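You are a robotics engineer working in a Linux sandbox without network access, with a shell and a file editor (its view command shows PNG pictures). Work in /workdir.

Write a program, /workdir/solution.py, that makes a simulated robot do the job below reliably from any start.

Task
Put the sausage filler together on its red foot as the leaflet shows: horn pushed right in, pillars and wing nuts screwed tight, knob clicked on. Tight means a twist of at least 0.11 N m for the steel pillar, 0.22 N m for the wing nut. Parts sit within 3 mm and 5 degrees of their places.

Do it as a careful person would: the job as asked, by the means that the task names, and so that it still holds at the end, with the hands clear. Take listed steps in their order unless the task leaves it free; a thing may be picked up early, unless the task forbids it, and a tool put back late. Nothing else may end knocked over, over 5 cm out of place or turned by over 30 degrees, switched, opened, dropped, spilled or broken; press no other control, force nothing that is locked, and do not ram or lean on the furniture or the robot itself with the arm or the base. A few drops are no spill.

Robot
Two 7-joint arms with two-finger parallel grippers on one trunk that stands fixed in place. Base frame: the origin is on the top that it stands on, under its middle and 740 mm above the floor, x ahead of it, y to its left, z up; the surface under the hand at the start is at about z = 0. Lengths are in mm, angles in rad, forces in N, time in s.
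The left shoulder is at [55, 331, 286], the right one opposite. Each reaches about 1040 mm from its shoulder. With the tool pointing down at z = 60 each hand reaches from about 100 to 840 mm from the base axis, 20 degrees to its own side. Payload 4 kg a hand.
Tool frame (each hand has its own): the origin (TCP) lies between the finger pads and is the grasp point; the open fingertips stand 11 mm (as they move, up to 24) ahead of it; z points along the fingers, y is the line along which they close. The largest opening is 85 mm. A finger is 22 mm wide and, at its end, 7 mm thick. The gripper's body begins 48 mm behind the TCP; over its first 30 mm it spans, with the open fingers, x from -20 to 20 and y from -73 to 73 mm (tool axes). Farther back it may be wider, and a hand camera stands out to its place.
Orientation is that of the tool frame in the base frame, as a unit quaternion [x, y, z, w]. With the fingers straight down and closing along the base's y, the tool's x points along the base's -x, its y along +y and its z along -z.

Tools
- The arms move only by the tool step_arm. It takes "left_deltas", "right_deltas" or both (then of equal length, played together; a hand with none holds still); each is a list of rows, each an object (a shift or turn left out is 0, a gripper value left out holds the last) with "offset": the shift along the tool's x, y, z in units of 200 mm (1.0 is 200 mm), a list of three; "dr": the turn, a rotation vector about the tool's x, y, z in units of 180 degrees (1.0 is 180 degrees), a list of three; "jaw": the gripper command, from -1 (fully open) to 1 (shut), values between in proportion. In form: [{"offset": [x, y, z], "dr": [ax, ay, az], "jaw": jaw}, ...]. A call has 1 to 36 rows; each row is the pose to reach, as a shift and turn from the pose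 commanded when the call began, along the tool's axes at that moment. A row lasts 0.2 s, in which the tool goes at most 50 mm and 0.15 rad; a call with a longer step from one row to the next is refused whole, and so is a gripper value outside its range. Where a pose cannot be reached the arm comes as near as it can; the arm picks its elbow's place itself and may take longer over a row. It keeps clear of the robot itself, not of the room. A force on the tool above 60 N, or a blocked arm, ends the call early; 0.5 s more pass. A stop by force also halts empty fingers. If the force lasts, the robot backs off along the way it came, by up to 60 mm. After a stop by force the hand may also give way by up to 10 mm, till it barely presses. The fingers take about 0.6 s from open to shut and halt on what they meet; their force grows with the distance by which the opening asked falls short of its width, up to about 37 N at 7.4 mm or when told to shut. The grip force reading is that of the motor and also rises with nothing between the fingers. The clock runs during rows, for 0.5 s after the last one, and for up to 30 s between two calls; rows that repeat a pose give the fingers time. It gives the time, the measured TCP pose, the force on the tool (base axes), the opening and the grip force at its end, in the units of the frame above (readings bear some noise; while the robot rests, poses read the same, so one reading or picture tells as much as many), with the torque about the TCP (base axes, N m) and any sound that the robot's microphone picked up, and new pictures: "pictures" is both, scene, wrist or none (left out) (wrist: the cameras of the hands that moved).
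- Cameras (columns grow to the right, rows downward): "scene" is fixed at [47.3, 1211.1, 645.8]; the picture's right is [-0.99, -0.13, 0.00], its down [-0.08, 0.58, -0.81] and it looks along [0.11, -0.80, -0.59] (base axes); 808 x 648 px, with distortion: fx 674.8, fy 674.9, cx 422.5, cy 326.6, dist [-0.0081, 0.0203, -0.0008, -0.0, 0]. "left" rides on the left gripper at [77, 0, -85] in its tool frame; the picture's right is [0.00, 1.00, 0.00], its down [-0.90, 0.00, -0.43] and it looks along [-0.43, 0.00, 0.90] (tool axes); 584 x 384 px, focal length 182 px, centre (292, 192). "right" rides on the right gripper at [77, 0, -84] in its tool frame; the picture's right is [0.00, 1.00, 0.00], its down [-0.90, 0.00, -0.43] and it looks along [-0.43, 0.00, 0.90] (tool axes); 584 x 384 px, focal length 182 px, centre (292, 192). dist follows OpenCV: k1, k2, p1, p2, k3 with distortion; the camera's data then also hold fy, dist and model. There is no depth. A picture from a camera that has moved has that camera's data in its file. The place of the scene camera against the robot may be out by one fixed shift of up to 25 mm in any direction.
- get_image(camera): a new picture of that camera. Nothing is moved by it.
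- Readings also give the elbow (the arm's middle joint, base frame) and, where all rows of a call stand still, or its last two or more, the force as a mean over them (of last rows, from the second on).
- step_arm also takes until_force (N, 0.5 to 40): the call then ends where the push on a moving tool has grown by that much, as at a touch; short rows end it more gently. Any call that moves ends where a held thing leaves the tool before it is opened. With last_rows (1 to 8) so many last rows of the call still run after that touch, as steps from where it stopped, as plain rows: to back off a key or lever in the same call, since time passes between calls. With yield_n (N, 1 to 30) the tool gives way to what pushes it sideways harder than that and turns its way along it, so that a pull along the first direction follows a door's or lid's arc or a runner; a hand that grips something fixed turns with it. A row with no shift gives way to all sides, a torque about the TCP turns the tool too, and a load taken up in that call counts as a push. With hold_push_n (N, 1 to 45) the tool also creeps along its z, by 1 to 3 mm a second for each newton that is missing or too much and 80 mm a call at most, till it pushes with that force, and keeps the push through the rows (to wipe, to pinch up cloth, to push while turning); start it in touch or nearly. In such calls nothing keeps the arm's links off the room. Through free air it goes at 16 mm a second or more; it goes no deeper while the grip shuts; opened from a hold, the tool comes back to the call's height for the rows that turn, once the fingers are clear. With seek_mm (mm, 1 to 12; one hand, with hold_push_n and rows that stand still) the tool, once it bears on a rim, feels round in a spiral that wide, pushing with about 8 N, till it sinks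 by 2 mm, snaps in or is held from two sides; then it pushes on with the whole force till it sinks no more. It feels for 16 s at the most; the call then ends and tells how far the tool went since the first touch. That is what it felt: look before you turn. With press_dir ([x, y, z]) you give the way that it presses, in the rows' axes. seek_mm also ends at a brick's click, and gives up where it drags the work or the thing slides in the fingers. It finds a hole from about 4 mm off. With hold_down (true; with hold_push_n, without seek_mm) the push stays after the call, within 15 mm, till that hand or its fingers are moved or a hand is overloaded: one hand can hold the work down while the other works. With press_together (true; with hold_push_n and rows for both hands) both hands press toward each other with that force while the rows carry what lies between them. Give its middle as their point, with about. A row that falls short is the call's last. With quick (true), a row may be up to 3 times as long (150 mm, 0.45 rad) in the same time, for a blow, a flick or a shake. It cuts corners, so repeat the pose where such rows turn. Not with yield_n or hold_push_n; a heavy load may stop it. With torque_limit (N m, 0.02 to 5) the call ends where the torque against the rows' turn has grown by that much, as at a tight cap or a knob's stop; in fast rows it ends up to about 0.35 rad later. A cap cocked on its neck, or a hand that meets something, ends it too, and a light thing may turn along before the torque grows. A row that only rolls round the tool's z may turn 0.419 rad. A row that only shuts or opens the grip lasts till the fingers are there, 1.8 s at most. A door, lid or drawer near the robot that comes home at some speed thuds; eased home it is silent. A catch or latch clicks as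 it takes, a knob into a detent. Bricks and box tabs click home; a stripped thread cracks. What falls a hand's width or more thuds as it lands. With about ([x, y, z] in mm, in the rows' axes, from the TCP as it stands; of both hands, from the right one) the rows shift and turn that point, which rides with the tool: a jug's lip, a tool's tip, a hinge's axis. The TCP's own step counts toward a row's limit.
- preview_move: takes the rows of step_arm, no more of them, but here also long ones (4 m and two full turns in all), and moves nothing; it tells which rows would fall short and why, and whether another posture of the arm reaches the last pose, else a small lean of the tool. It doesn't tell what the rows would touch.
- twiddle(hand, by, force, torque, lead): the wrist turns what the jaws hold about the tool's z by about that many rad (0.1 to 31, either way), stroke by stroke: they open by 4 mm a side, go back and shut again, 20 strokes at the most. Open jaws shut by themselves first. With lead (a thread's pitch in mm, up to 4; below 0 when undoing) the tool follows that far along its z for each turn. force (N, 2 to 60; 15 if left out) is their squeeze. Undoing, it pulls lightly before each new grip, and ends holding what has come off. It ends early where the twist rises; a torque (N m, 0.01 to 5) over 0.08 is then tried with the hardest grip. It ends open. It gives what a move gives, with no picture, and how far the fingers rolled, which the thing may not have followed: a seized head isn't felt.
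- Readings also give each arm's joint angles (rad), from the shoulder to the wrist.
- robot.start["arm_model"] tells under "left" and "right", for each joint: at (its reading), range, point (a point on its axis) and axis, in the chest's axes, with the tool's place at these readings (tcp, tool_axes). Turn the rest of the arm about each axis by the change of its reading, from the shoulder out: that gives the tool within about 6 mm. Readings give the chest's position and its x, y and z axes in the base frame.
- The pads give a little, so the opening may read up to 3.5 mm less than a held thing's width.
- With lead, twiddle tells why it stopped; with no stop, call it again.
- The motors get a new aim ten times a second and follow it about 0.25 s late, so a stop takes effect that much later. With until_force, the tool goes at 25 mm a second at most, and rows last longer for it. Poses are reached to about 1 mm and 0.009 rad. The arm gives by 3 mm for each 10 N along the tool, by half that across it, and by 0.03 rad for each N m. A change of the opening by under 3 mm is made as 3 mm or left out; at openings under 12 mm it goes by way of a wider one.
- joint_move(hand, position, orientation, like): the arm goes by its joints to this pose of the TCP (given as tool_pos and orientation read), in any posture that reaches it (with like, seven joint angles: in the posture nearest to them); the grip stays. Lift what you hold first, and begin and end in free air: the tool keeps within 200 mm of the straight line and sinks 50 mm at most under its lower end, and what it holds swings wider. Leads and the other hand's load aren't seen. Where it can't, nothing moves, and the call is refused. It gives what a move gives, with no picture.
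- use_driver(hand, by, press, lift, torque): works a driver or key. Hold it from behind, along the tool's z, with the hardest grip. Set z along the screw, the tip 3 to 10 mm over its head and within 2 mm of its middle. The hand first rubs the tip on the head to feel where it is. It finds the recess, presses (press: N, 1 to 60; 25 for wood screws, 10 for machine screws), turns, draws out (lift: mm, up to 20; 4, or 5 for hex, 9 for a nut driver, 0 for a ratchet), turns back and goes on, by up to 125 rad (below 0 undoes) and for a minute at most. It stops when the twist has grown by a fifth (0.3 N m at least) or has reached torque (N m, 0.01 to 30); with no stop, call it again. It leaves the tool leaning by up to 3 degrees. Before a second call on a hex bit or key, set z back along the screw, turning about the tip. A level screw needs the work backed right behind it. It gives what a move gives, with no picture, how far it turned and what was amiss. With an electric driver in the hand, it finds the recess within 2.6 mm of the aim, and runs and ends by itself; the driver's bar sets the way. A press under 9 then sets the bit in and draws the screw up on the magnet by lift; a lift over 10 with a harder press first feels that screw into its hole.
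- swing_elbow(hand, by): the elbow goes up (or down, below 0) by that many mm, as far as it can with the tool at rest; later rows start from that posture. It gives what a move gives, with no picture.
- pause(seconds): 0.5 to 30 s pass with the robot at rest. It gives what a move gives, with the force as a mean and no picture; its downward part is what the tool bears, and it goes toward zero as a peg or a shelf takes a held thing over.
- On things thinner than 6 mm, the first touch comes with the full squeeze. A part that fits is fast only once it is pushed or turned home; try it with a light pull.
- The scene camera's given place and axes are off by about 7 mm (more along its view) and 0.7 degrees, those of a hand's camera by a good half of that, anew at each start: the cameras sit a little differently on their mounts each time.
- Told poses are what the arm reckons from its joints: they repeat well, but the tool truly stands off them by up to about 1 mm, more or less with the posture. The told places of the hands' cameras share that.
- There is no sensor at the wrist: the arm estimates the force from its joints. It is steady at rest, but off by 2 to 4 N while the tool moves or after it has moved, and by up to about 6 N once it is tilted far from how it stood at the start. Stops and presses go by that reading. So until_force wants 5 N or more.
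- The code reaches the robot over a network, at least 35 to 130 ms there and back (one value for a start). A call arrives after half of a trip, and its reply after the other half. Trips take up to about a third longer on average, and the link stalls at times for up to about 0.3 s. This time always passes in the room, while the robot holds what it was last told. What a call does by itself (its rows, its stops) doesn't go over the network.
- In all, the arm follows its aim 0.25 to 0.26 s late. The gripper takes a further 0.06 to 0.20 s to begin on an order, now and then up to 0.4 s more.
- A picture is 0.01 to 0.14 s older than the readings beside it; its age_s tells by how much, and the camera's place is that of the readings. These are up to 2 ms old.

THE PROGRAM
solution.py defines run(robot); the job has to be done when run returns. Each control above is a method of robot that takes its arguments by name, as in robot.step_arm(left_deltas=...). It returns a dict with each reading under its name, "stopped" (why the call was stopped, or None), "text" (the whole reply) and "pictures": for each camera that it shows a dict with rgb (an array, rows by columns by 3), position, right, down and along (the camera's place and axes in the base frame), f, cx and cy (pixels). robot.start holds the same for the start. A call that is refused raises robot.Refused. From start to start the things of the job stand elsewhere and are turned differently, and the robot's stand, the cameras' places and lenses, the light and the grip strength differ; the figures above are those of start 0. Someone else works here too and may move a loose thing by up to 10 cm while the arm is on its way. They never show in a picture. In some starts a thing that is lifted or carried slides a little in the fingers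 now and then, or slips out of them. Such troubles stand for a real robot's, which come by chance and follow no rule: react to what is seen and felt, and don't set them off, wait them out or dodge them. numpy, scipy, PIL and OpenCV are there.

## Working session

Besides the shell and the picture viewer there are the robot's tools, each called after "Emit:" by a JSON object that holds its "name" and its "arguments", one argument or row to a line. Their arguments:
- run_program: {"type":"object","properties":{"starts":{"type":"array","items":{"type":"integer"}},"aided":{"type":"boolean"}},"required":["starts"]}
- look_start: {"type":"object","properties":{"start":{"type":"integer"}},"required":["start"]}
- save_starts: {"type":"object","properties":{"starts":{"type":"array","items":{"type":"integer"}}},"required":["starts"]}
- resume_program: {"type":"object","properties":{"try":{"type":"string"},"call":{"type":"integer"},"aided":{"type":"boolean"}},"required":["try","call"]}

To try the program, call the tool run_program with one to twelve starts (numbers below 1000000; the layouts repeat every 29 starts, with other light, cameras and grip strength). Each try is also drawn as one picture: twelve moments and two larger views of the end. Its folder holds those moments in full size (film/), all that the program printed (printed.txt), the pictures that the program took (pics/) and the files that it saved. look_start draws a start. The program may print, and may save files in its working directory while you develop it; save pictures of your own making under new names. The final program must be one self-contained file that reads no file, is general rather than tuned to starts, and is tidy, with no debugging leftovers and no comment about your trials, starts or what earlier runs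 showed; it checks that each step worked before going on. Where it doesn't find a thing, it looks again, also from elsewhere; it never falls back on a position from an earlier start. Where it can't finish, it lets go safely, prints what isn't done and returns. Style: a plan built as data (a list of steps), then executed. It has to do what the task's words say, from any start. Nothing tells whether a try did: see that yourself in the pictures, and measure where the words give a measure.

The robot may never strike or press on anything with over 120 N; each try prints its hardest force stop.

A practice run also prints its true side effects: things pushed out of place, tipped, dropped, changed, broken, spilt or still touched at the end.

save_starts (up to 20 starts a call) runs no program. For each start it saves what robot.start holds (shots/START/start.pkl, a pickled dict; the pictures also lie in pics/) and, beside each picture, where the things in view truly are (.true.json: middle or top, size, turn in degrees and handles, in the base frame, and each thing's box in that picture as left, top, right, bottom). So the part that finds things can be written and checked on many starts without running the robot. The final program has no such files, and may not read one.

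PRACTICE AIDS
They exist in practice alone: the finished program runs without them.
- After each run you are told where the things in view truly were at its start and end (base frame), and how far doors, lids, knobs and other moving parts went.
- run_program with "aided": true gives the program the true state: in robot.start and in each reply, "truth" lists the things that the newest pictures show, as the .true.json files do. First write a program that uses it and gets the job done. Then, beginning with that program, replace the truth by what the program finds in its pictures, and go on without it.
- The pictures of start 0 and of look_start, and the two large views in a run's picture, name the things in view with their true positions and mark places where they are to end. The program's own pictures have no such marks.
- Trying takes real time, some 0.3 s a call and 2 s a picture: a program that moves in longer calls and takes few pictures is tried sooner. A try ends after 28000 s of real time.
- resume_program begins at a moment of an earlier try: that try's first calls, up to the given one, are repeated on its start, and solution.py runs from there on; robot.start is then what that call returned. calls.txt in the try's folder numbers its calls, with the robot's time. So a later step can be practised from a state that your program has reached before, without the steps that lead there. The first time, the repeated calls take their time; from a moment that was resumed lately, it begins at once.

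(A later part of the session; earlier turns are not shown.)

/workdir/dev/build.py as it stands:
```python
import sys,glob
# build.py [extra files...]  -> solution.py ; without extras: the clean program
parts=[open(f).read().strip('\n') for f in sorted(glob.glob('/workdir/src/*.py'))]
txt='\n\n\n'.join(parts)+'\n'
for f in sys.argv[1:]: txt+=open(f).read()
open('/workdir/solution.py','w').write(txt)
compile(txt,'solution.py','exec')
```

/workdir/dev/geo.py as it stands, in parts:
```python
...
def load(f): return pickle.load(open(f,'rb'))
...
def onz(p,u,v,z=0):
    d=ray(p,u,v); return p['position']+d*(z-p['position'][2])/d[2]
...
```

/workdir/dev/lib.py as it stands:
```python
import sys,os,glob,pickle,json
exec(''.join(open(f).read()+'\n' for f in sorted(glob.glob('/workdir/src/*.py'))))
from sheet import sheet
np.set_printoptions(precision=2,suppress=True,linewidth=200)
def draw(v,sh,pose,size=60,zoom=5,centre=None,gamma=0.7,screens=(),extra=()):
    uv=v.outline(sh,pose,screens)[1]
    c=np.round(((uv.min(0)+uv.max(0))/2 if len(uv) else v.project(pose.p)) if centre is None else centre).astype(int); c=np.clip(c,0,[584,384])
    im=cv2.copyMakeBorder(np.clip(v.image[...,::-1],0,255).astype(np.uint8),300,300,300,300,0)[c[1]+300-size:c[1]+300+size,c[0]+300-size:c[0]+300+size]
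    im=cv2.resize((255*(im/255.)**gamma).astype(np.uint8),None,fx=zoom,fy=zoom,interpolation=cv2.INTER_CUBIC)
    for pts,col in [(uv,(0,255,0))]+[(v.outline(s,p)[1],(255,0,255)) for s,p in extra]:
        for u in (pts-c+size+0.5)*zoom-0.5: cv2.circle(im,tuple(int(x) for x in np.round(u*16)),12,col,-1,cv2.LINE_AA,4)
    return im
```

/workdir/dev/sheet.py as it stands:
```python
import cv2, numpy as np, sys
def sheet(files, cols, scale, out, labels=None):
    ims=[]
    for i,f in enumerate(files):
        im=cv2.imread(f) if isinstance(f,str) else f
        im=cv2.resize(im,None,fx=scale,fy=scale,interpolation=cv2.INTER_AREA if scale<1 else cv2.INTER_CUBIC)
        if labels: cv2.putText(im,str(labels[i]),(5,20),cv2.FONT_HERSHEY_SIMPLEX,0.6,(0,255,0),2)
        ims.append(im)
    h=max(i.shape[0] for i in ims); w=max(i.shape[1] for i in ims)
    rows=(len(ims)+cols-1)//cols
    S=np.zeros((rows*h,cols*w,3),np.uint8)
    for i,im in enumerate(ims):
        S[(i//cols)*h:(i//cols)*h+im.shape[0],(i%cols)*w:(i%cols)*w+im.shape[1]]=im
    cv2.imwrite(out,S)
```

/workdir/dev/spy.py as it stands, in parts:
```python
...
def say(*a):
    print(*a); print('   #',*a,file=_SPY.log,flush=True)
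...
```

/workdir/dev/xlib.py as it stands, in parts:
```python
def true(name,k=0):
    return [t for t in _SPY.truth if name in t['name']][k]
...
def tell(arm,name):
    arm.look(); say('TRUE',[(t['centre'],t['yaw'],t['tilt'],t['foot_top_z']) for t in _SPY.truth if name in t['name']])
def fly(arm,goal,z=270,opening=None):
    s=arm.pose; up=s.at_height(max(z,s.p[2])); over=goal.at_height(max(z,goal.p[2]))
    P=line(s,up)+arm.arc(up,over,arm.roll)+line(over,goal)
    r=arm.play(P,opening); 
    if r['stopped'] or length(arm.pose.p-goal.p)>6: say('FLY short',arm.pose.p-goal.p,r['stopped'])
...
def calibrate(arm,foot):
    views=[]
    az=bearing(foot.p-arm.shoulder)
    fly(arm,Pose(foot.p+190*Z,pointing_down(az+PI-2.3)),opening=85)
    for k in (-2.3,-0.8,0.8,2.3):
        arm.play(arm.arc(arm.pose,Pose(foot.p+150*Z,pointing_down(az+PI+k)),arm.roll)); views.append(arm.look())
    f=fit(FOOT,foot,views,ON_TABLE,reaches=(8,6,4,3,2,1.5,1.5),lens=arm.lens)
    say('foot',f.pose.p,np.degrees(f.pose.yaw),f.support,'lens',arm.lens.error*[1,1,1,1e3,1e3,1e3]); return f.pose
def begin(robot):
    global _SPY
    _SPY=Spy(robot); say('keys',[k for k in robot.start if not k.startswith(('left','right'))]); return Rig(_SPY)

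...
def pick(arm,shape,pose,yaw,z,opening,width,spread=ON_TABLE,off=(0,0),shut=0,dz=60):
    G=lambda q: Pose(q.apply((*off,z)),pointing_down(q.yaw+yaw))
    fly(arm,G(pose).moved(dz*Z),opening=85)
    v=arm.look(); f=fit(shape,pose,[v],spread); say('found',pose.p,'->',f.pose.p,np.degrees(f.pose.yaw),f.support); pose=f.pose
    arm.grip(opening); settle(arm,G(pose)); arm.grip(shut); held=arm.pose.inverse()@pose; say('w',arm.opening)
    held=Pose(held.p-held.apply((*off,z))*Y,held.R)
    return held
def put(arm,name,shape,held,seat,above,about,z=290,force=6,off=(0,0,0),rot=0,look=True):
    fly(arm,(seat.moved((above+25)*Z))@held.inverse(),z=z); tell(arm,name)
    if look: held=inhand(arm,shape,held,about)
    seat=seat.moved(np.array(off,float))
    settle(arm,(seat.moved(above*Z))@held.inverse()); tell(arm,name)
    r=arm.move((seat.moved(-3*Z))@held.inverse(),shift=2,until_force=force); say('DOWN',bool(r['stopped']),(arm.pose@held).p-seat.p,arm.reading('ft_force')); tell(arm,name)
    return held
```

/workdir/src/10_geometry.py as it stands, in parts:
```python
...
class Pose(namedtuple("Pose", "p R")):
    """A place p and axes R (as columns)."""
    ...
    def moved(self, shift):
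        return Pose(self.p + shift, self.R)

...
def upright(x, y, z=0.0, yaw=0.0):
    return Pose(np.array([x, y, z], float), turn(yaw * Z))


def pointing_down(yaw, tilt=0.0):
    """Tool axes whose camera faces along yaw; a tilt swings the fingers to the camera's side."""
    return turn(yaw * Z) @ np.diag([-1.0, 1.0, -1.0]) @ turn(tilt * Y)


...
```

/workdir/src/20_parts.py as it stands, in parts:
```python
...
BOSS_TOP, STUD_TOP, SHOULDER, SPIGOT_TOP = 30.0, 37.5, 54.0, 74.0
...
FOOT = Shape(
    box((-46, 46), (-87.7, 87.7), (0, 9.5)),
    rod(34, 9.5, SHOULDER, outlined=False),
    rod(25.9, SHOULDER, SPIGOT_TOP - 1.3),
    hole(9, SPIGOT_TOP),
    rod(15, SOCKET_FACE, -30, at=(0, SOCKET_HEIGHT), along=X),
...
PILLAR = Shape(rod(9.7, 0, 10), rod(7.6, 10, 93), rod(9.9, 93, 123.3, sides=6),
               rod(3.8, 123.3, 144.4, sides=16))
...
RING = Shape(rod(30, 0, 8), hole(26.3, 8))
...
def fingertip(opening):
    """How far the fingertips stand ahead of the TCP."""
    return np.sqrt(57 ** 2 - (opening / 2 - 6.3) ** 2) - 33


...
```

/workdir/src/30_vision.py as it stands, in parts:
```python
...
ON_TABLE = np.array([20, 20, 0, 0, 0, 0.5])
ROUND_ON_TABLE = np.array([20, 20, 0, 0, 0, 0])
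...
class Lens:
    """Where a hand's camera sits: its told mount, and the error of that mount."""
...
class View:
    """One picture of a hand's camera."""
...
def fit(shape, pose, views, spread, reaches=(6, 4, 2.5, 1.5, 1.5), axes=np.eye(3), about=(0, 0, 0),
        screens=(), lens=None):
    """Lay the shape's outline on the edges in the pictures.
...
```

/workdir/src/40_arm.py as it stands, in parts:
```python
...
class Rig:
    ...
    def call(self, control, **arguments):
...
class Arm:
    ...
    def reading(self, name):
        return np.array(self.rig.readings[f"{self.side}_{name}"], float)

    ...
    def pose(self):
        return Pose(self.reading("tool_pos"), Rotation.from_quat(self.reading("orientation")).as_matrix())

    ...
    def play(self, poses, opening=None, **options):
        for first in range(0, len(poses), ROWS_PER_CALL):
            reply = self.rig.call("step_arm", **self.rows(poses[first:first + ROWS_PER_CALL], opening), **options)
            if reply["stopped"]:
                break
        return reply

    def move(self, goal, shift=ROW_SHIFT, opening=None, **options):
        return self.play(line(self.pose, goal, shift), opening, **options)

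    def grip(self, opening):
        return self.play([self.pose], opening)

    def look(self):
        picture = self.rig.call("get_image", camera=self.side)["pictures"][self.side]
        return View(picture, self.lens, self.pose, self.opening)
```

View /workdir/start0/pics/000_scene.png

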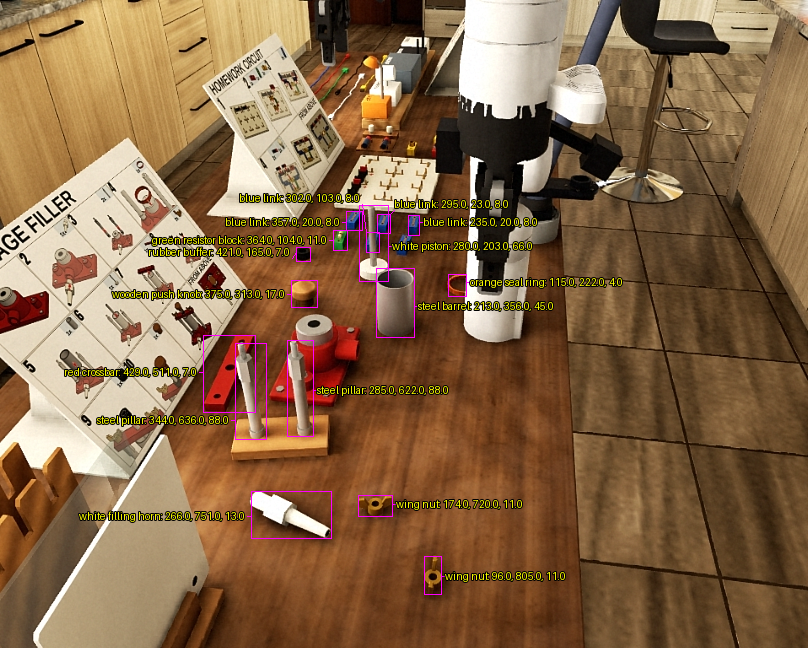

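```bash
cd /workdir && ls shots/0 shots/0/pics runs/013_start21 runs/013_start21/* | head -80; cat shots/0/pics/*scene*.true.json | head -c 5000; python3 - <<'E'
import json,glob
for s in range(29):
    fs=glob.glob(f'shots/{s}/pics/*.true.json')
    d={}
    for f in fs:
        j=json.load(open(f))
        j=j if isinstance(j,list) else j.get('things',j)
        for t in j:
            d[(t['name'],tuple(t.get('centre',t.get('top',[0,0,0]))))]=t
    print(s,[(k[0].split()[-1],k[1][0],k[1][1]) for k in d if any(w in k[0] for w in ('seal','barrel','piston','crossbar','buffer','horn','wing','knob','pillar block','filler leaflet'))])
E
```

```text
runs/013_start21/calls.txt
runs/013_start21/film.png
runs/013_start21/printed.txt
runs/013_start21/r0003.pkl
runs/013_start21/r0005.pkl
runs/013_start21/r0012.pkl
runs/013_start21/r0013.pkl
runs/013_start21/r0017.pkl
runs/013_start21/r0019.pkl
runs/013_start21/r0021.pkl
runs/013_start21/r0025.pkl
runs/013_start21/r0027.pkl
runs/013_start21/r0034.pkl
runs/013_start21/r0036.pkl
runs/013_start21/r0038.pkl
runs/013_start21/r0040.pkl
runs/013_start21/r0042.pkl
runs/013_start21/r0043.pkl
runs/013_start21/r0047.pkl
runs/013_start21/r0049.pkl
runs/013_start21/r0051.pkl
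runs/013_start21/r0053.pkl
runs/013_start21/solution.py
runs/013_start21/spy.txt
runs/013_start21/start.pkl

runs/013_start21:
calls.txt
film
film.png
pics
printed.txt
r0003.pkl
r0005.pkl
r0012.pkl
r0013.pkl
r0017.pkl
r0019.pkl
r0021.pkl
r0025.pkl
r0027.pkl
r0034.pkl
r0036.pkl
r0038.pkl
r0040.pkl
r0042.pkl
r0043.pkl
r0047.pkl
r0049.pkl
r0051.pkl
r0053.pkl
solution.py
spy.txt
start.pkl

runs/013_start21/film:
00_47s.png
01_57s.png
02_71s.png
03_76s.png
04_82s.png
05_132s.png
06_182s.png
07_193s.png
08_204s.png
09_236s.png
10_264s.png
11_266s.png

runs/013_start21/pics:
095_left.json
095_left.png
098_left.json
098_left.png
100_left.json
100_left.png
108_left.json
108_left.png
109_left.json
109_left.png
{"time_s": 0.0, "things": [{"name": "orange seal ring", "centre": [115.0, 222.0, 4.0], "size": [60.0, 60.0, 8.0], "yaw": 111.0, "tilt": 0, "foot_top_z": [0.0, 8.0], "box": [448, 274, 466, 296]}, {"name": "steel barrel", "centre": [213.0, 356.0, 45.0], "size": [58.0, 58.0, 90.0], "yaw": -95.0, "tilt": 0, "foot_top_z": [0.0, 90.0], "box": [376, 268, 414, 337]}, {"name": "white piston", "centre": [280.0, 203.0, 66.0], "size": [51.0, 51.0, 132.0], "yaw": 38.0, "tilt": 0, "foot_top_z": [0.0, 132.0], "box": [359, 205, 388, 281]}, {"name": "red crossbar", "centre": [429.0, 511.0, 7.0], "size": [156.0, 28.0, 14.0], "yaw": 95.0, "tilt": 0, "foot_top_z": [0.0, 14.0], "box": [203, 335, 255, 412]}, {"name": "rubber buffer", "centre": [421.0, 165.0, 7.0], "size": [26.0, 26.0, 14.0], "yaw": 131.0, "tilt": 0, "foot_top_z": [0.0, 14.0], "box": [296, 247, 310, 261]}, {"name": "white filling horn", "centre": [266.0, 751.0, 13.0], "size": [29.0, 25.0, 102.0], "yaw": -110.0, "tilt": 90, "foot_top_z": [0.0, 25.0], "box": [251, 491, 331, 538]}, {"name": "steel pillar", "centre": [285.0, 622.0, 88.0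], "size": [19.0, 20.0, 144.0], "yaw": -77.0, "tilt": 0, "foot_top_z": [16.0, 161.0], "box": [287, 340, 313, 436]}, {"name": "steel pillar", "centre": [344.0, 636.0, 88.0], "size": [19.0, 20.0, 144.0], "yaw": -77.0, "tilt": 0, "foot_top_z": [16.0, 161.0], "box": [235, 343, 266, 439]}, {"name": "wing nut", "centre": [96.0, 805.0, 11.0], "size": [38.0, 18.0, 21.0], "yaw": 90.0, "tilt": 0, "foot_top_z": [0.0, 21.0], "box": [424, 556, 441, 594]}, {"name": "wing nut", "centre": [174.0, 720.0, 11.0], "size": [38.0, 18.0, 21.0], "yaw": -165.0, "tilt": 0, "foot_top_z": [0.0, 21.0], "box": [358, 495, 392, 516]}, {"name": "wooden push knob", "centre": [375.0, 313.0, 17.0], "size": [42.0, 42.0, 33.0], "yaw": 147.0, "tilt": 0, "foot_top_z": [0.0, 33.0], "box": [291, 280, 317, 307]}, {"name": "blue link", "centre": [357.0, 20.0, 8.0], "size": [50.0, 18.0, 16.0], "yaw": -94.0, "tilt": 0, "foot_top_z": [0.0, 16.0], "box": [346, 211, 362, 230]}, {"name": "blue link", "centre": [295.0, 23.0, 8.0], "size": [50.0, 18.0, 16.0], "yaw": -89.0, "tilt": 0, "foot_top_z": [0.0, 16.0], "box": [377, 214, 390, 233]}, {"name": "green resistor block", "centre": [364.0, 104.0, 11.0], "size": [50.0, 18.0, 23.0], "yaw": -87.0, "tilt": 0, "foot_top_z": [0.0, 23.0], "box": [333, 230, 347, 250]}, {"name": "blue link", "centre": [302.0, 103.0, 8.0], "size": [50.0, 18.0, 16.0], "yaw": -87.0, "tilt": 0, "foot_top_z": [0.0, 16.0], "box": [366, 232, 379, 252]}, {"name": "blue link", "centre": [235.0, 20.0, 8.0], "size": [50.0, 18.0, 16.0], "yaw": -87.0, "tilt": 0, "foot_top_z": [0.0, 16.0], "box": [408, 215, 419, 235]}]}0 [('ring', 115.0, 222.0), ('barrel', 213.0, 356.0), ('piston', 280.0, 203.0), ('crossbar', 429.0, 511.0), ('buffer', 421.0, 165.0), ('horn', 266.0, 751.0), ('nut', 96.0, 805.0), ('nut', 174.0, 720.0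), ('knob', 375.0, 313.0)]
1 [('ring', 0.0, 122.0), ('barrel', 121.0, 202.0), ('piston', 192.0, -74.0), ('crossbar', 201.0, 394.0), ('buffer', 159.0, 129.0), ('horn', 411.0, 208.0), ('nut', 333.0, 392.0), ('nut', 514.0, 204.0), ('knob', 124.0, -209.0), ('leaflet', 395.0, -181.0)]
2 [('ring', 301.0, -291.0), ('barrel', 162.0, -394.0), ('piston', 391.0, -197.0), ('crossbar', 86.0, 117.0), ('buffer', 189.0, -151.0), ('horn', 375.0, 28.0), ('nut', 223.0, 109.0), ('nut', 402.0, 147.0), ('knob', 540.0, -329.0), ('leaflet', 583.0, -43.0)]
3 [('ring', 216.0, 244.0), ('barrel', 96.0, 225.0), ('piston', 187.0, 444.0), ('crossbar', 84.0, 546.0), ('buffer', 425.0, 395.0), ('horn', 323.0, 608.0), ('nut', 200.0, 573.0), ('nut', 287.0, 675.0), ('knob', 265.0, 95.0)]
4 [('ring', 197.0, 292.0), ('barrel', 50.0, 183.0), ('piston', 222.0, 431.0), ('crossbar', 90.0, 507.0), ('buffer', 339.0, 181.0), ('horn', 235.0, 624.0), ('nut', 288.0, 681.0), ('nut', 406.0, 701.0), ('knob', 398.0, 163.0)]
5 [('ring', 163.0, -337.0), ('barrel', 352.0, -378.0), ('piston', 195.0, -426.0), ('crossbar', 93.0, -118.0), ('buffer', 179.0, -552.0), ('horn', 269.0, 0.0), ('nut', 207.0, 94.0), ('nut', 351.0, 51.0), ('knob', 447.0, -522.0), ('leaflet', 542.0, -222.0)]
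6 [('ring', 350.0, -174.0), ('barrel', 182.0, 3.0), ('piston', 350.0, -59.0), ('crossbar', 224.0, 185.0), ('buffer', 431.0, 51.0), ('horn', 270.0, 323.0), ('nut', 173.0, 397.0), ('nut', 374.0, 378.0), ('knob', 457.0, -257.0), ('leaflet', 575.0, 25.0), ('block', 381.0, 217.0)]
7 [('ring', 166.0, -176.0), ('barrel', 127.0, -25.0), ('piston', 398.0, -223.0), ('crossbar', 182.0, 127.0), ('buffer', 424.0, -92.0), ('horn', 382.0, 173.0), ('nut', 297.0, 234.0), ('nut', 439.0, 245.0), ('knob', 401.0, -314.0), ('leaflet', 571.0, 28.0), ('block', 371.0, 88.0)]
8 [('ring', 185.0, 217.0), ('barrel', 298.0, 126.0), ('piston', 175.0, 122.0), ('crossbar', 145.0, 405.0), ('buffer', 524.0, 67.0), ('horn', 340.0, 647.0), ('nut', 206.0, 609.0), ('nut', 241.0, 710.0), ('knob', 449.0, 155.0)]
9 [('ring', 189.0, -29.0), ('barrel', 340.0, -12.0), ('piston', 449.0, 226.0), ('crossbar', 113.0, 184.0), ('buffer', 430.0, 119.0), ('horn', 239.0, 353.0), ('nut', 253.0, 498.0), ('nut', 317.0, 487.0), ('knob', 366.0, -112.0), ('leaflet', 607.0, 167.0)]
10 [('ring', 114.0, 178.0), ('barrel', 332.0, 91.0), ('piston', 179.0, 349.0), ('crossbar', 87.0, 702.0), ('buffer', 220.0, 194.0), ('horn', 312.0, 611.0), ('nut', 128.0, 581.0), ('nut', 354.0, 674.0), ('knob', 298.0, 163.0)]
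11 [('ring', 166.0, 167.0), ('barrel', 122.0, 510.0), ('piston', 37.0, 212.0), ('crossbar', 203.0, 449.0), ('buffer', 221.0, 261.0), ('horn', 284.0, 612.0), ('nut', 179.0, 643.0), ('nut', 348.0, 675.0), ('knob', 413.0, 222.0)]
12 [('ring', 143.0, -87.0), ('barrel', 124.0, 58.0), ('piston', 254.0, -111.0), ('crossbar', 167.0, 294.0), ('buffer', 328.0, -100.0), ('horn', 258.0, 336.0), ('nut', 262.0, 397.0), ('nut', 515.0, 370.0), ('knob', 377.0, -191.0), ('leaflet', 600.0, 50.0), ('block', 370.0, 232.0)]
13 [('ring', 307.0, -383.0), ('barrel', 289.0, -285.0), ('piston', 150.0, -165.0), ('crossbar', 159.0, 56.0), ('buffer', 223.0, -129.0), ('horn', 319.0, 108.0), ('nut', 306.0, 169.0), ('nut', 445.0, 104.0), ('knob', 370.0, -284.0), ('leaflet', 573.0, -209.0)]
14 [('ring', 181.0, -77.0), ('barrel', 395.0, -81.0), ('piston', 240.0, -285.0), ('crossbar', 93.0, 178.0), ('buffer', 414.0, -318.0), ('horn', 393.0, -4.0), ('nut', 304.0, 193.0), ('nut', 515.0, 129.0), ('knob', 314.0, -395.0), ('leaflet', 570.0, -143.0)]
15 [('ring', 177.0, -432.0), ('barrel', 385.0, -114.0), ('piston', 297.0, -351.0), ('crossbar', 91.0, -175.0), ('buffer', 402.0, -298.0), ('horn', 299.0, 48.0), ('nut', 212.0, 68.0), ('nut', 242.0, 149.0), ('knob', 401.0, -416.0), ('leaflet', 593.0, -179.0)]
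16 [('ring', 164.0, -448.0), ('barrel', 184.0, -137.0), ('piston', 196.0, -216.0), ('crossbar', 197.0, -350.0), ('buffer', 313.0, -386.0), ('horn', 202.0, -41.0), ('nut', 183.0, 50.0), ('nut', 430.0, 43.0), ('knob', 459.0, -495.0), ('leaflet', 569.0, -181.0)]
17 [('ring', 132.0, -10.0), ('barrel', 293.0, -15.0), ('piston', 408.0, 50.0), ('crossbar', 160.0, 155.0), ('buffer', 63.0, 159.0), ('horn', 336.0, 430.0), ('nut', 214.0, 362.0), ('nut', 438.0, 417.0), ('knob', 374.0, -80.0), ('leaflet', 582.0, 152.0)]
18 [('ring', 142.0, -193.0), ('barrel', 141.0, -91.0), ('piston', 205.0, -300.0), ('crossbar', 150.0, 134.0), ('buffer', 285.0, -308.0), ('horn', 335.0, 198.0), ('nut', 321.0, 261.0), ('nut', 453.0, 200.0), ('knob', 373.0, -191.0), ('leaflet', 581.0, -58.0)]
19 [('ring', 197.0, -174.0), ('barrel', 237.0, -374.0), ('piston', 176.0, -553.0), ('crossbar', 90.0, -191.0), ('buffer', 334.0, -337.0), ('horn', 192.0, -46.0), ('nut', 228.0, 67.0), ('nut', 416.0, 56.0), ('knob', 352.0, -459.0)]
20 [('ring', 394.0, 89.0), ('barrel', 50.0, -100.0), ('piston', 242.0, 19.0), ('crossbar', 168.0, 176.0), ('buffer', 164.0, -56.0), ('horn', 290.0, 405.0), ('nut', 197.0, 404.0), ('nut', 253.0, 333.0), ('knob', 396.0, -57.0)]
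21 [('ring', 104.0, 16.0), ('barrel', 130.0, -135.0), ('piston', 173.0, -268.0), ('crossbar', 114.0, 187.0), ('buffer', 345.0, -73.0), ('horn', 297.0, 290.0), ('nut', 192.0, 329.0), ('nut', 419.0, 258.0), ('knob', 240.0, -140.0), ('leaflet', 527.0, -5.0)]
22 [('ring', 286.0, 235.0), ('barrel', 172.0, 346.0), ('piston', 183.0, 151.0), ('crossbar', 59.0, 669.0), ('buffer', 451.0, 516.0), ('horn', 326.0, 716.0), ('nut', 151.0, 752.0), ('nut', 429.0, 800.0), ('knob', 363.0, 315.0)]
23 [('ring', 202.0, -223.0), ('barrel', 235.0, -367.0), ('piston', 179.0, -93.0), ('crossbar', 128.0, 106.0), ('buffer', 344.0, -346.0), ('horn', 297.0, 105.0), ('nut', 224.0, 172.0), ('nut', 295.0, 163.0), ('knob', 492.0, -430.0), ('leaflet', 523.0, -130.0)]
24 [('ring', 77.0, 170.0), ('barrel', 188.0, 167.0), ('piston', 423.0, 44.0), ('crossbar', 400.0, 175.0), ('buffer', 302.0, 10.0), ('horn', 236.0, 325.0), ('nut', 349.0, 463.0), ('nut', 256.0, 583.0), ('knob', 338.0, -75.0), ('leaflet', 584.0, 176.0)]
25 [('ring', 54.0, -183.0), ('barrel', 176.0, -123.0), ('piston', 335.0, -188.0), ('crossbar', 169.0, 31.0), ('buffer', 144.0, -198.0), ('horn', 349.0, 250.0), ('nut', 241.0, 334.0), ('nut', 202.0, 180.0), ('knob', 329.0, -271.0), ('leaflet', 581.0, -10.0), ('block', 365.0, 130.0)]
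26 [('ring', 169.0, -97.0), ('barrel', 325.0, -56.0), ('piston', 98.0, 228.0), ('crossbar', 169.0, 99.0), ('buffer', 417.0, 263.0), ('horn', 201.0, 417.0), ('nut', 230.0, 481.0), ('nut', 329.0, 470.0), ('knob', 404.0, 35.0), ('leaflet', 579.0, 175.0)]
27 [('ring', 192.0, -300.0), ('barrel', 390.0, -139.0), ('piston', 106.0, -155.0), ('crossbar', 156.0, -4.0), ('buffer', 200.0, -187.0), ('horn', 296.0, 102.0), ('nut', 164.0, 159.0), ('nut', 423.0, 75.0), ('knob', 330.0, -402.0), ('leaflet', 604.0, -165.0), ('block', 372.0, -20.0)]
28 [('ring', 160.0, -382.0), ('barrel', 181.0, 16.0), ('piston', 110.0, -173.0), ('crossbar', 113.0, 176.0), ('buffer', 316.0, -232.0), ('horn', 330.0, 246.0), ('nut', 130.0, 245.0), ('nut', 258.0, 313.0), ('knob', 292.0, -290.0), ('leaflet', 563.0, 32.0)]
```

Emit:
{"name": "look_start", "arguments": {
  "start": 6
}}

```text
t: 0.0
left_tool_pos: [414.2, 199.9, 330.6]
left_orientation: [0.0, 1.0, 0.0, 0.0]
left_ft_force: [0.0, 0.0, 0.0]
left_wrist_torque: [0.0, 0.0, 0.0]
left_width: 85.1
left_gripper_force: 0.0
left_joint angles: [-0.286, 0.244, -0.806, 1.581, 0.178, 1.391, 2.604]
left_elbow: [151.9, 364.1, 695.0]
right_tool_pos: [446.7, -110.1, 303.2]
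right_orientation: [0.0, 1.0, 0.0, 0.0]
right_ft_force: [0.0, 0.0, 0.0]
right_wrist_torque: [0.0, 0.0, 0.0]
right_width: 85.1
right_gripper_force: 0.1
right_joint angles: [0.129, 0.393, -0.572, 1.447, 0.213, 1.365, 2.431]
right_elbow: [217.1, -316.1, 676.0]
chest position: [0.0, -0.1, 285.8]
chest axes: [[1.0, -0.0004, 0.0], [0.0004, 1.0, 0.0], [0.0, 0.0, 1.0]]
pictures: runs/014_start6/pics/000_scene.png, runs/014_start6/pics/000_right.png, runs/014_start6/pics/000_left.png
```

```bash
cd /workdir && cat runs/013_start21/spy.txt | cut -c1-330 | head -70; cat dev/geo.py; cat dev/t.py
```

```text
   # keys ['stopped', 'text', 't', 'chest position', 'chest axes', 'taken', 'truth', 'pictures', 'arm_model']
1 194.6 step_arm {'left_deltas': 1} p=[259.7, -41.8, 138.5] F=[-1.1, -0.2, 2.0] T=[0.05, -0.21, -0.11] w=39.5 g=0.0 q7=0.681 
2 195.8 step_arm {'left_deltas': 3} p=[259.9, -41.6, 258.8] F=[-2.0, 2.1, 1.4] T=[-0.28, -0.44, 0.01] w=40.0 g=0.0 q7=0.785 
3 None get_image {'camera': 'left'}   taken
4 200.2 step_arm {'left_deltas': 19} p=[247.0, 178.1, 194.7] F=[-0.4, 0.3, 2.0] T=[-0.01, -0.02, 0.09] w=85.3 g=0.0 q7=-0.73 
5 None get_image {'camera': 'left'}   taken
   # found [247. 178.  16.] -> [246.79 177.96  16.  ] 1.4003377286094068 0.6396971493745652
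6 201.6 step_arm {'left_deltas': 1} p=[247.1, 178.2, 194.4] F=[-0.1, 1.0, 2.1] T=[-0.11, -0.03, 0.05] w=40.0 g=0.0 q7=-0.728 
7 202.5 step_arm {'left_deltas': 2} p=[246.5, 178.2, 132.0] F=[-1.6, -0.1, 2.6] T=[0.17, -0.37, 0.14] w=40.0 g=0.0 q7=-0.796 
8 203.3 step_arm {'left_deltas': 1} p=[247.1, 177.3, 127.8] F=[-1.5, 0.7, 3.2] T=[-0.04, -0.22, 0.09] w=40.0 g=0.0 q7=-0.827 
9 204.1 step_arm {'left_deltas': 1} p=[247.2, 178.5, 124.1] F=[-1.2, 0.3, 2.7] T=[-0.04, -0.32, -0.12] w=40.0 g=0.0 q7=-0.806 
   # settle err [0.41 0.54 0.1 ] [-3.97 -2.05 -0.44]
10 205.2 step_arm {'left_deltas': 1} p=[247.2, 178.5, 124.3] F=[-1.1, 0.2, 3.2] T=[0.0, -0.3, -0.12] w=16.9 g=43.9 q7=-0.808 
   # w 16.9
11 207.8 step_arm {'left_deltas': 10} p=[261.1, 81.2, 175.5] F=[-1.1, 1.4, 0.5] T=[-0.04, -0.18, 0.09] w=16.9 g=43.9 q7=-1.018 
12 None get_image {'camera': 'left'}   taken
   # TRUE [([260.0, 81.0, 140.0], -89.0, 1, [67.0, 212.0]), ([260.0, -42.0, 102.0], -89.0, 0, [30.0, 175.0])]
13 None get_image {'camera': 'left'}   taken
   # held [ -0.64  -0.43 108.3 ] -> [ -0.81   0.03 108.29] [ -5.69  -1.08 -11.3 ] 0.698282385022736
14 208.8 step_arm {'left_deltas': 1} p=[262.1, 83.4, 158.4] F=[-0.6, 0.9, 0.9] T=[-0.15, -0.19, 0.04] w=16.9 g=43.5 q7=-1.037 
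15 209.6 step_arm {'left_deltas': 1} p=[262.3, 83.4, 153.7] F=[-1.0, 0.6, 0.8] T=[-0.05, -0.25, 0.08] w=16.9 g=43.6 q7=-1.035 
16 210.3 step_arm {'left_deltas': 1} p=[262.4, 83.2, 150.4] F=[-2.5, 1.0, 2.4] T=[-0.08, -0.33, 0.05] w=16.9 g=43.7 q7=-1.056 
   # settle err [0.13 0.11 0.11] [ 4.31 -2.97  0.74]
17 None get_image {'camera': 'left'}   taken
   # TRUE [([262.0, 83.0, 114.0], -90.0, 0, [42.0, 187.0]), ([260.0, -42.0, 102.0], -89.0, 0, [30.0, 175.0])]
18 212.0 step_arm {'left_deltas': 8, 'until_force': 6} p=[262.6, 82.3, 146.2] F=[-1.3, 1.0, 1.3] T=[-0.11, -0.26, 0.04] w=16.9 g=43.2 q7=-1.065 stopped in row 5 (left hand): the force on the tool changed by as much as was asked; the commanded pose now lies on the row's line, as far along as the tool got
   # DOWN True [ 0.87 -0.54  7.91] [-1.3  1.   1.3]
19 None get_image {'camera': 'left'}   taken
   # TRUE [([262.0, 82.0, 110.0], -90.0, 0, [38.0, 183.0]), ([260.0, -42.0, 102.0], -89.0, 0, [30.0, 175.0])]
20 235.5 twiddle {'hand': 'left', 'by': 28, 'force': 20, 'torque': 0.16, 'lead': 1.25} p=[262.5, 82.4, 143.8] F=[-0.8, -0.1, 2.0] T=[-0.02, -0.11, 0.0] w=0.0 g=35.2 q7=0.593 heard: thud | fingers rolled: 5.061 | strokes: 2 | stopped: the grip shut on nothing
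21 None get_image {'camera': 'left'}   taken
   # TRUE [([347.0, 72.0, 14.0], -113.0, 97, [-7.0, 36.0]), ([260.0, -42.0, 102.0], -89.0, 0, [30.0, 175.0])]
22 236.8 step_arm {'left_deltas': 1} p=[262.5, 82.4, 143.8] F=[-1.0, -0.1, 1.9] T=[-0.01, -0.15, 0.0] w=40.0 g=0.1 q7=0.593 
23 238.0 step_arm {'left_deltas': 3} p=[261.7, 82.6, 263.3] F=[-0.3, -0.8, 0.5] T=[0.12, -0.22, 0.03] w=40.0 g=0.2 q7=0.874 
24 239.6 step_arm {'left_deltas': 5} p=[180.1, 20.0, 270.5] F=[-1.2, 1.1, 1.4] T=[-0.13, -0.2, 0.01] w=40.0 g=0.1 q7=0.258 
25 None get_image {'camera': 'left'}   taken
26 242.8 step_arm {'left_deltas': 8} p=[103.9, 16.4, 80.8] F=[-1.2, 0.2, 1.6] T=[0.01, -0.13, 0.11] w=85.3 g=0.1 q7=-0.358 
27 None get_image {'camera': 'left'}   taken
   # found [104.  16.   0.] -> [103.62  15.67   0.  ] -0.0 0.6543650831342406
28 243.9 step_arm {'left_deltas': 1} p=[104.2, 16.5, 80.8] F=[-1.3, 0.2, 1.5] T=[0.02, -0.13, 0.11] w=75.1 g=0.0 q7=-0.36 
29 245.2 step_arm {'left_deltas': 2} p=[107.3, 14.3, 40.7] F=[-2.2, 0.4, 3.3] T=[0.16, -0.25, 0.05] w=76.4 g=0.6 q7=-0.497 left hand out of reach, approached as far as the arm can: row 2 (row 2: the arm would meet the robot's body; short by 4.0 mm and 0.0 rad) | stops so far: 1, the hardest at 60 N | stopped in row 2 (left hand)
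30 246.2 step_arm {'left_deltas': 1} p=[104.9, 13.7, 28.3] F=[-3.3, -0.4, 13.9] T=[0.15, -0.4, 0.02] w=80.3 g=0.0 q7=-0.497 stops so far: 1, the hardest at 60 N
31 247.5 step_arm {'left_deltas': 1} p=[104.7, 13.9, 28.3] F=[-1.9, -0.9, 8.6] T=[0.06, -0.63, -0.05] w=80.3 g=0.1 q7=-0.499 left hand out of reach, approached as far as the arm can: row 1 (row 1: the arm would meet the robot's body; short by 7.0 mm and 0.0 rad) | stops so far: 1, the hardest at 60 N
   # settle err [ 1.08 -1.77  7.52] [-7.07 -4.24  2.83]
32 249.0 step_arm {'left_deltas': 1} p=[105.8, 13.8, 28.0] F=[1.7, -1.2, 7.6] T=[0.1, -0.45, -0.08] w=67.6 g=3.9 q7=-0.496 stops so far: 1, the hardest at 60 N
   # w 67.6
33 250.0 step_arm {'left_deltas': 1} p=[105.9, 13.5, 28.5] F=[0.5, -1.3, 8.3] T=[-0.03, -0.38, 0.01] w=64.7 g=3.1 q7=-0.494 stops so far: 1, the hardest at 60 N
   # 61 64.7 3.1
34 None get_image {'camera': 'left'}   taken
   # {'name': 'orange seal ring', 'centre': [104.0, 16.0, 4.0], 'size': [60.0, 60.0, 8.0], 'yaw': 2.0, 'tilt': 0, 'foot_top_z': [0.0, 8.0]}
35 251.7 step_arm {'left_deltas': 1} p=[104.9, 13.8, 29.1] F=[-0.4, -1.5, 9.0] T=[0.28, -0.41, -0.02] w=61.1 g=2.1 q7=-0.501 stops so far: 1, the hardest at 60 N
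   # 58 61.1 2.1
36 None get_image {'camera': 'left'}   taken
   # {'name': 'orange seal ring', 'centre': [104.0, 16.0, 4.0], 'size': [60.0, 60.0, 8.0], 'yaw': 2.0, 'tilt': 0, 'foot_top_z': [0.0, 8.0]}
37 252.7 step_arm {'left_deltas': 1} p=[105.8, 13.7, 29.2] F=[1.9, -0.2, 11.8] T=[0.07, -0.35, 0.02] w=58.8 g=3.0 q7=-0.497 stops so far: 1, the hardest at 60 N
   # 55 58.8 3.0
38 None get_image {'camera': 'left'}   taken
   # {'name': 'orange seal ring', 'centre': [104.0, 16.0, 4.0], 'size': [60.0, 60.0, 8.0], 'yaw': 2.0, 'tilt': 0, 'foot_top_z': [0.0, 8.0]}
39 253.5 step_arm {'left_deltas': 1} p=[104.3, 16.5, 55.4] F=[-1.5, -0.4, 0.3] T=[0.23, -0.28, -0.02] w=56.4 g=0.0 q7=-0.424 stops so far: 1, the hardest at 60 N
40 None get_image {'camera': 'left'}   taken
   # TRUE [([104.0, 16.0, 4.0], 2.0, 0, [0.0, 8.0])]
41 257.6 step_arm {'left_deltas': 17} p=[261.6, 17.8, 130.7] F=[-1.4, 0.5, 2.1] T=[0.03, -0.18, 0.04] w=55.1 g=0.0 q7=-0.588 stops so far: 1, the hardest at 60 N
42 None get_image {'camera': 'left'}   taken
   # TRUE [([104.0, 16.0, 4.0], 2.0, 0, [0.0, 8.0])]
43 None get_image {'camera': 'left'}   taken
   # held [-1.93  0.09 27.99] -> [-2.49  0.17 28.05] [-0.03  6.14  1.63] 0.170091107225916
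44 258.6 step_arm {'left_deltas': 1} p=[262.1, 17.9, 114.0] F=[-0.5, 0.3, 2.7] T=[0.07, -0.1, -0.01] w=55.1 g=0.1 q7=-0.597 stops so far: 1, the hardest at 60 N
45 259.3 step_arm {'left_deltas': 1} p=[262.3, 18.0, 109.8] F=[-1.1, 0.3, 1.9] T=[0.11, -0.31, 0.11] w=55.1 g=0.0 q7=-0.597 stops so far: 1, the hardest at 60 N
46 260.1 step_arm {'left_deltas': 1} p=[261.7, 18.3, 106.3] F=[-2.2, 0.4, 2.0] T=[0.04, -0.32, 0.03] w=55.1 g=0.1 q7=-0.614 stops so far: 1, the hardest at 60 N
   # settle err [-0.45  0.19  0.26] [ 3.8  -2.41  0.16]
import numpy as np, pickle, cv2
def load(f): return pickle.load(open(f,'rb'))
def axes(p): return np.array([p['right'],p['down'],p['along']],float)
def proj(p,X):
    q=(np.asarray(X,float)-p['position'])@axes(p).T
    x=q[...,0]/q[...,2]; y=q[...,1]/q[...,2]
    if 'dist' in p:
        k1,k2,p1,p2,k3=p['dist']; r2=x*x+y*y; g=1+k1*r2+k2*r2*r2+k3*r2**3
        x,y=x*g+2*p1*x*y+p2*(r2+2*x*x), y*g+p1*(r2+2*y*y)+2*p2*x*y
    return np.stack([p['cx']+p['f']*x,p['cy']+p.get('fy',p['f'])*y],-1)
def ray(p,u,v):
    d=np.array([(u-p['cx'])/p['f'],(v-p['cy'])/p['f'],1])@axes(p); return d/np.linalg.norm(d)
def onz(p,u,v,z=0):
    d=ray(p,u,v); return p['position']+d*(z-p['position'][2])/d[2]
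def rect(p,o,ex,ey,w,h,s):
    a,b=np.meshgrid(np.arange(int(w*s))/s,np.arange(int(h*s))/s)
    X=np.asarray(o)+a[...,None]*np.asarray(ex)+b[...,None]*np.asarray(ey)
    uv=proj(p,X).astype(np.float32)-0.5
    return cv2.remap(p['rgb'][...,::-1].copy(),uv[...,0],uv[...,1],cv2.INTER_CUBIC)
import sys,glob; sys.path.insert(0,'/workdir/dev')
from geo import *
from sheet import sheet
d=sorted(glob.glob('runs/*_start0'))[-1]
ims=[]
for k in (0,2,3,4):
    D=load(f'{d}/h{k}.pkl'); p,R=D['pose']['left']
    ax=R[:,0] if k<2 else R[:,1]
    s=1.8
    im=rect(D['pic'],p-ax*130-R[:,2]*300,ax,R[:,2],260,340,s)
    im=(255*(im/255.)**0.55).astype(np.uint8)
    for a in range(-120,121,20):
        cv2.line(im,(int((a+130)*s),0),(int((a+130)*s),im.shape[0]),(0,255,0) if a==0 else (0,120,0),1); cv2.putText(im,str(a),(int((a+130)*s)-10,im.shape[0]-5),0,0.33,(0,0,255))
    for a in range(-300,41,20):
        cv2.line(im,(0,int((a+300)*s)),(im.shape[1],int((a+300)*s)),(0,255,0) if a==0 else (0,120,0),1); cv2.putText(im,str(a),(0,int((a+300)*s)),0,0.4,(0,0,255))
    ims.append(im)
sheet(ims,4,1,'dev/out/a.png')
```

View /workdir/runs/014_start6/pics/000_scene.png

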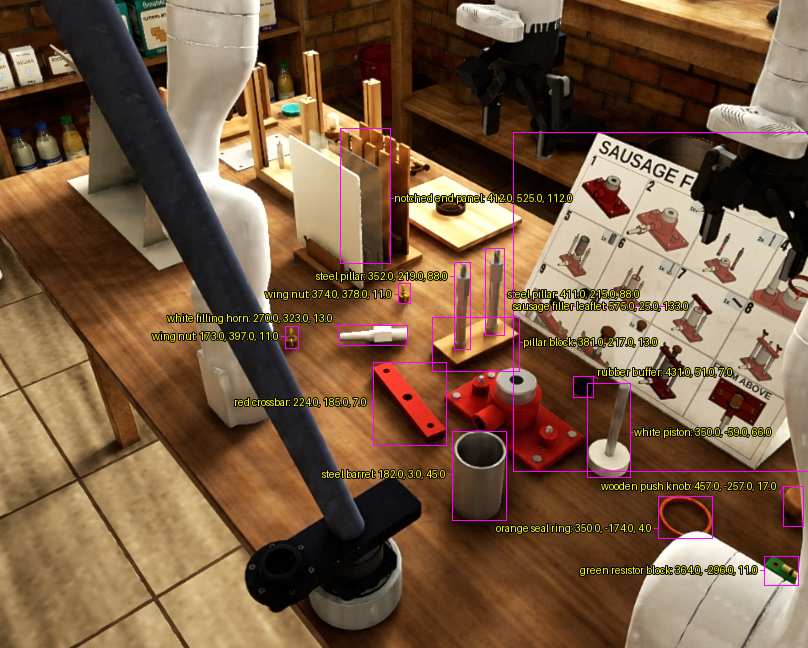

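View /workdir/runs/014_start6/pics/000_left.png

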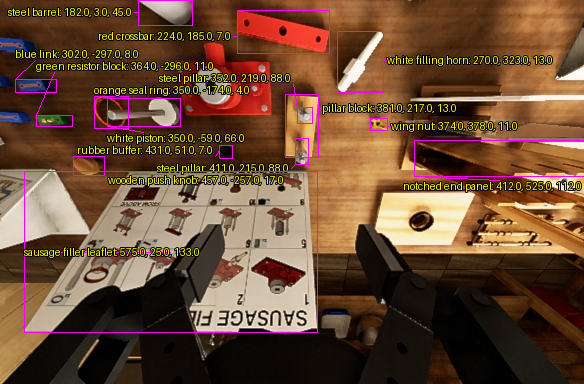

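```bash
cd /workdir/dev && cat > t.py <<'E'
from lib import *
import geo
s=pickle.load(open('../shots/6/start.pkl','rb'))
p=s['pictures']['left']
print(geo.onz(p,222,90,74))
L=Lens(); tool=Pose(np.array(s['left_tool_pos']),Rotation.from_quat(s['left_orientation']).as_matrix())
v=View(p,L,tool,85)
x,y,_=geo.onz(p,218,80,74)
f=fit(FOOT,upright(x,y),[v],ON_TABLE,reaches=(10,8,6,4,3,2,1.5)); print(f.pose.p,f.pose.yaw,f.support)
cv2.imwrite('out/a.png',draw(v,FOOT,f.pose))
E
python3 t.py
```

```text
[314.89  85.56  74.  ]
[310.03  69.73   0.  ] 0.00421702616667385 0.7195817935519915
```

View /workdir/dev/out/a.png

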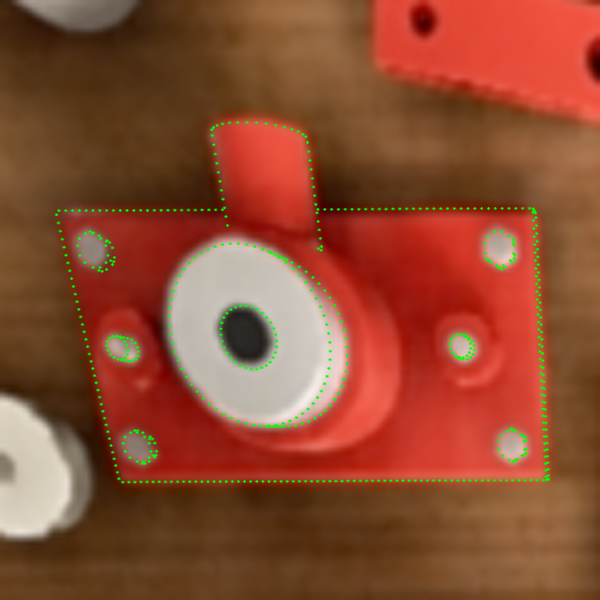

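```bash
cd /workdir && cat > dev/x1.py <<'E'
def run(robot):
    rig=begin(robot); L,R=rig.arms; arm=L
    fly(R,Pose(np.array([250,-600,420.]),pointing_down(-1)),z=420)
    foot=calibrate(arm,upright(310,69.7))
    for k,(xy,side,off) in enumerate((((352,219),-1,(2,-1.5,0)),((411,215),1,(0,0,0)))):
        held=pick(arm,PILLAR,upright(*xy,16,-0.07),0,108,40,17,dz=70)
        held=put(arm,'steel pillar',PILLAR,held,foot@upright(0,side*62,BOSS_TOP),12,(0,0,108),off=off)
        r=arm.play([arm.pose]*2,hold_push_n=8,seek_mm=4); say(r['text']); tell(arm,'steel pillar'); say((arm.pose@held).p)
        r=rig.call('twiddle',hand='left',by=28,force=20,torque=0.16,lead=1.25); tell(arm,'steel pillar')
        arm.grip(40); arm.move(arm.pose.moved(120*Z))
    held=pick(arm,RING,upright(350,-174),-0.7,fingertip(58)+1.5,75,60,spread=ROUND_ON_TABLE,shut=64)
    for w in (61,58,55,52):
        arm.grip(w); arm.play([arm.pose]*2); say(w,arm.opening,arm.reading('gripper_force')); arm.look(); say(true('ring'))
        if arm.reading('gripper_force')>4: break
    arm.move(arm.pose.moved(30*Z)); tell(arm,'ring')
    put(arm,'ring',RING,held,foot@upright(0,0,SHOULDER,0),24,(0,0,4))
    arm.grip(70); tell(arm,'ring'); arm.move(arm.pose.moved(140*Z)); tell(arm,'ring')
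E
python3 dev/build.py dev/spy.py dev/xlib.py dev/x1.py
```

```text
(no output)
```

Emit:
{"name": "run_program", "arguments": {
  "starts": [6],
  "aided": true
}}

```text
start 6: the program ran to its end; ended at 182 s after 89 calls; force stops 0; side effects: none; picture: runs/015_start6/film.png
truly, at the start (base frame, mm): orange seal ring middle [350.0, -174.0, 4.0], turned -66.0 degrees; steel barrel middle [182.0, 3.0, 45.0], turned -58.0 degrees; white piston middle [350.0, -59.0, 66.0], turned -83.0 degrees; red crossbar middle [224.0, 185.0, 7.0], turned 80.0 degrees; rubber buffer middle [431.0, 51.0, 7.0], turned -4.0 degrees; white filling horn middle [270.0, 323.0, 13.0], turned -125.0 degrees; steel pillar middle [352.0, 219.0, 88.0], turned -94.0 degrees; steel pillar middle [411.0, 215.0, 88.0], turned -94.0 degrees; wing nut middle [173.0, 397.0, 11.0], turned 56.0 degrees; wing nut middle [374.0, 378.0, 11.0], turned 58.0 degrees; wooden push knob middle [457.0, -257.0, 17.0], turned 73.0 degrees; sausage filler leaflet middle [575.0, 25.0, 133.0], turned -90.0 degrees; pillar block middle [381.0, 217.0, 13.0], turned -4.0 degrees; green resistor block middle [364.0, -296.0, 11.0], turned -87.0 degrees; blue link middle [302.0, -297.0, 8.0], turned -87.0 degrees; notched end panel middle [412.0, 525.0, 112.0], turned 90.0 degrees
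truly, at the end (base frame, mm): orange seal ring middle [351.0, -175.0, 4.0], turned -66.0 degrees; steel barrel middle [182.0, 3.0, 45.0], turned -58.0 degrees; white piston middle [350.0, -59.0, 66.0], turned -83.0 degrees; red crossbar middle [224.0, 185.0, 7.0], turned 80.0 degrees; rubber buffer middle [431.0, 51.0, 7.0], turned -4.0 degrees; white filling horn middle [270.0, 323.0, 13.0], turned -125.0 degrees; steel pillar middle [430.0, 122.0, 9.0], turned -88.0 degrees; steel pillar middle [310.0, 132.0, 103.0], turned 169.0 degrees; wing nut middle [173.0, 397.0, 11.0], turned 56.0 degrees; wing nut middle [374.0, 378.0, 11.0], turned 58.0 degrees; wooden push knob middle [457.0, -257.0, 17.0], turned 73.0 degrees; pillar block middle [379.0, 218.0, 13.0], turned -4.0 degrees; sausage filler leaflet middle [598.0, 24.0, 133.0], turned -94.0 degrees; blue link middle [302.0, -297.0, 8.0], turned -87.0 degrees; green resistor block middle [364.0, -296.0, 11.0], turned -87.0 degrees; blue link middle [240.0, -295.0, 8.0], turned -94.0 degrees
t_tool_pos: [310.7, 131.8, 141.5]
left_orientation: [0.004, 1.0, 0.0, -0.002]
left_ft_force: [0.2, 0.3, -3.7]
left_mean force: [-1.59, -0.13, 5.2]
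left_wrist_torque: [0.0, -0.14, -0.08]
left_width: 16.8
left_gripper_force: 39.9
left_joint angles: [0.449, 0.297, -0.264, 2.147, 0.113, 0.714, 2.363]
left_elbow: [172.1, 281.8, 689.1]
right_tool_pos: [249.7, -599.6, 420.4]
right_orientation: [0.478, 0.878, 0.002, 0.003]
right_ft_force: [-0.2, 0.4, -0.9]
right_mean force: [-0.26, 0.38, -0.85]
right_wrist_torque: [0.08, 0.13, 0.08]
right_width: 85.1
right_gripper_force: 0.0
right_joint angles: [-1.557, 0.065, -0.637, 1.443, 0.035, 1.642, 3.068]
right_elbow: [54.0, -353.0, 706.0]
left joints allow a turn about the tool's z of: [2.094, -6.283]
the left tool went since the first touch: [-0.1, 0.0, 0.0]
chest position: [0.0, -0.1, 285.8]
chest axes: [[1.0, 0.0, 0.0], [0.0, 1.0, 0.0], [0.0, 0.0, 1.0]]
stopped in row 2 (left hand): it sank and bears again, or is held from two sides; the commanded pose is now the measured one
TRUE [([430.0, 122.0, 9.0], -88.0, 90, [-5.0, 23.0]), ([310.0, 132.0, 106.0], -90.0, 0, [34.0, 178.0])]
[310.08 131.41  33.86]
TRUE [([430.0, 122.0, 9.0], -88.0, 90, [-5.0, 23.0]), ([310.0, 132.0, 103.0], 169.0, 0, [31.0, 176.0])]
found [ 350. -174.    0.] -> [ 349.78 -174.06    0.  ] -0.0 0.6985087303388722
settle err [-0.08  0.56  0.72] [-8.2   0.86  4.  ]
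w 64.1
61 61.3 0.0
{'name': 'orange seal ring', 'centre': [350.0, -174.0, 4.0], 'size': [60.0, 60.0, 8.0], 'yaw': -66.0, 'tilt': 0, 'foot_top_z': [0.0, 8.0]}
58 58.0 0.1
{'name': 'orange seal ring', 'centre': [350.0, -174.0, 4.0], 'size': [60.0, 60.0, 8.0], 'yaw': -66.0, 'tilt': 0, 'foot_top_z': [0.0, 8.0]}
55 56.0 1.3
{'name': 'orange seal ring', 'centre': [350.0, -174.0, 4.0], 'size': [60.0, 60.0, 8.0], 'yaw': -66.0, 'tilt': 0, 'foot_top_z': [0.0, 8.0]}
52 53.2 1.3
{'name': 'orange seal ring', 'centre': [350.0, -174.0, 4.0], 'size': [60.0, 60.0, 8.0], 'yaw': -66.0, 'tilt': 0, 'foot_top_z': [0.0, 8.0]}
TRUE [([350.0, -175.0, 7.0], -66.0, 7, [-1.0, 16.0])]
TRUE [([351.0, -175.0, 4.0], -66.0, 0, [0.0, 8.0])]
held [-0.4   0.14 21.4 ] -> [-1.63  0.36 21.4 ] [ 0.18  0.75 -0.21] 0.17696573630565668
settle err [ 0.15  0.1  -0.6 ] [ 1.04  2.57 -3.58]
TRUE [([351.0, -175.0, 4.0], -66.0, 0, [0.0, 8.0])]
DOWN True [ 0.15 -0.07  0.31] [-1.7 -1.3  0.5]
TRUE [([351.0, -175.0, 4.0], -66.0, 0, [0.0, 8.0])]
TRUE [([351.0, -175.0, 4.0], -66.0, 0, [0.0, 8.0])]
TRUE [([351.0, -175.0, 4.0], -66.0, 0, [0.0, 8.0])]
```

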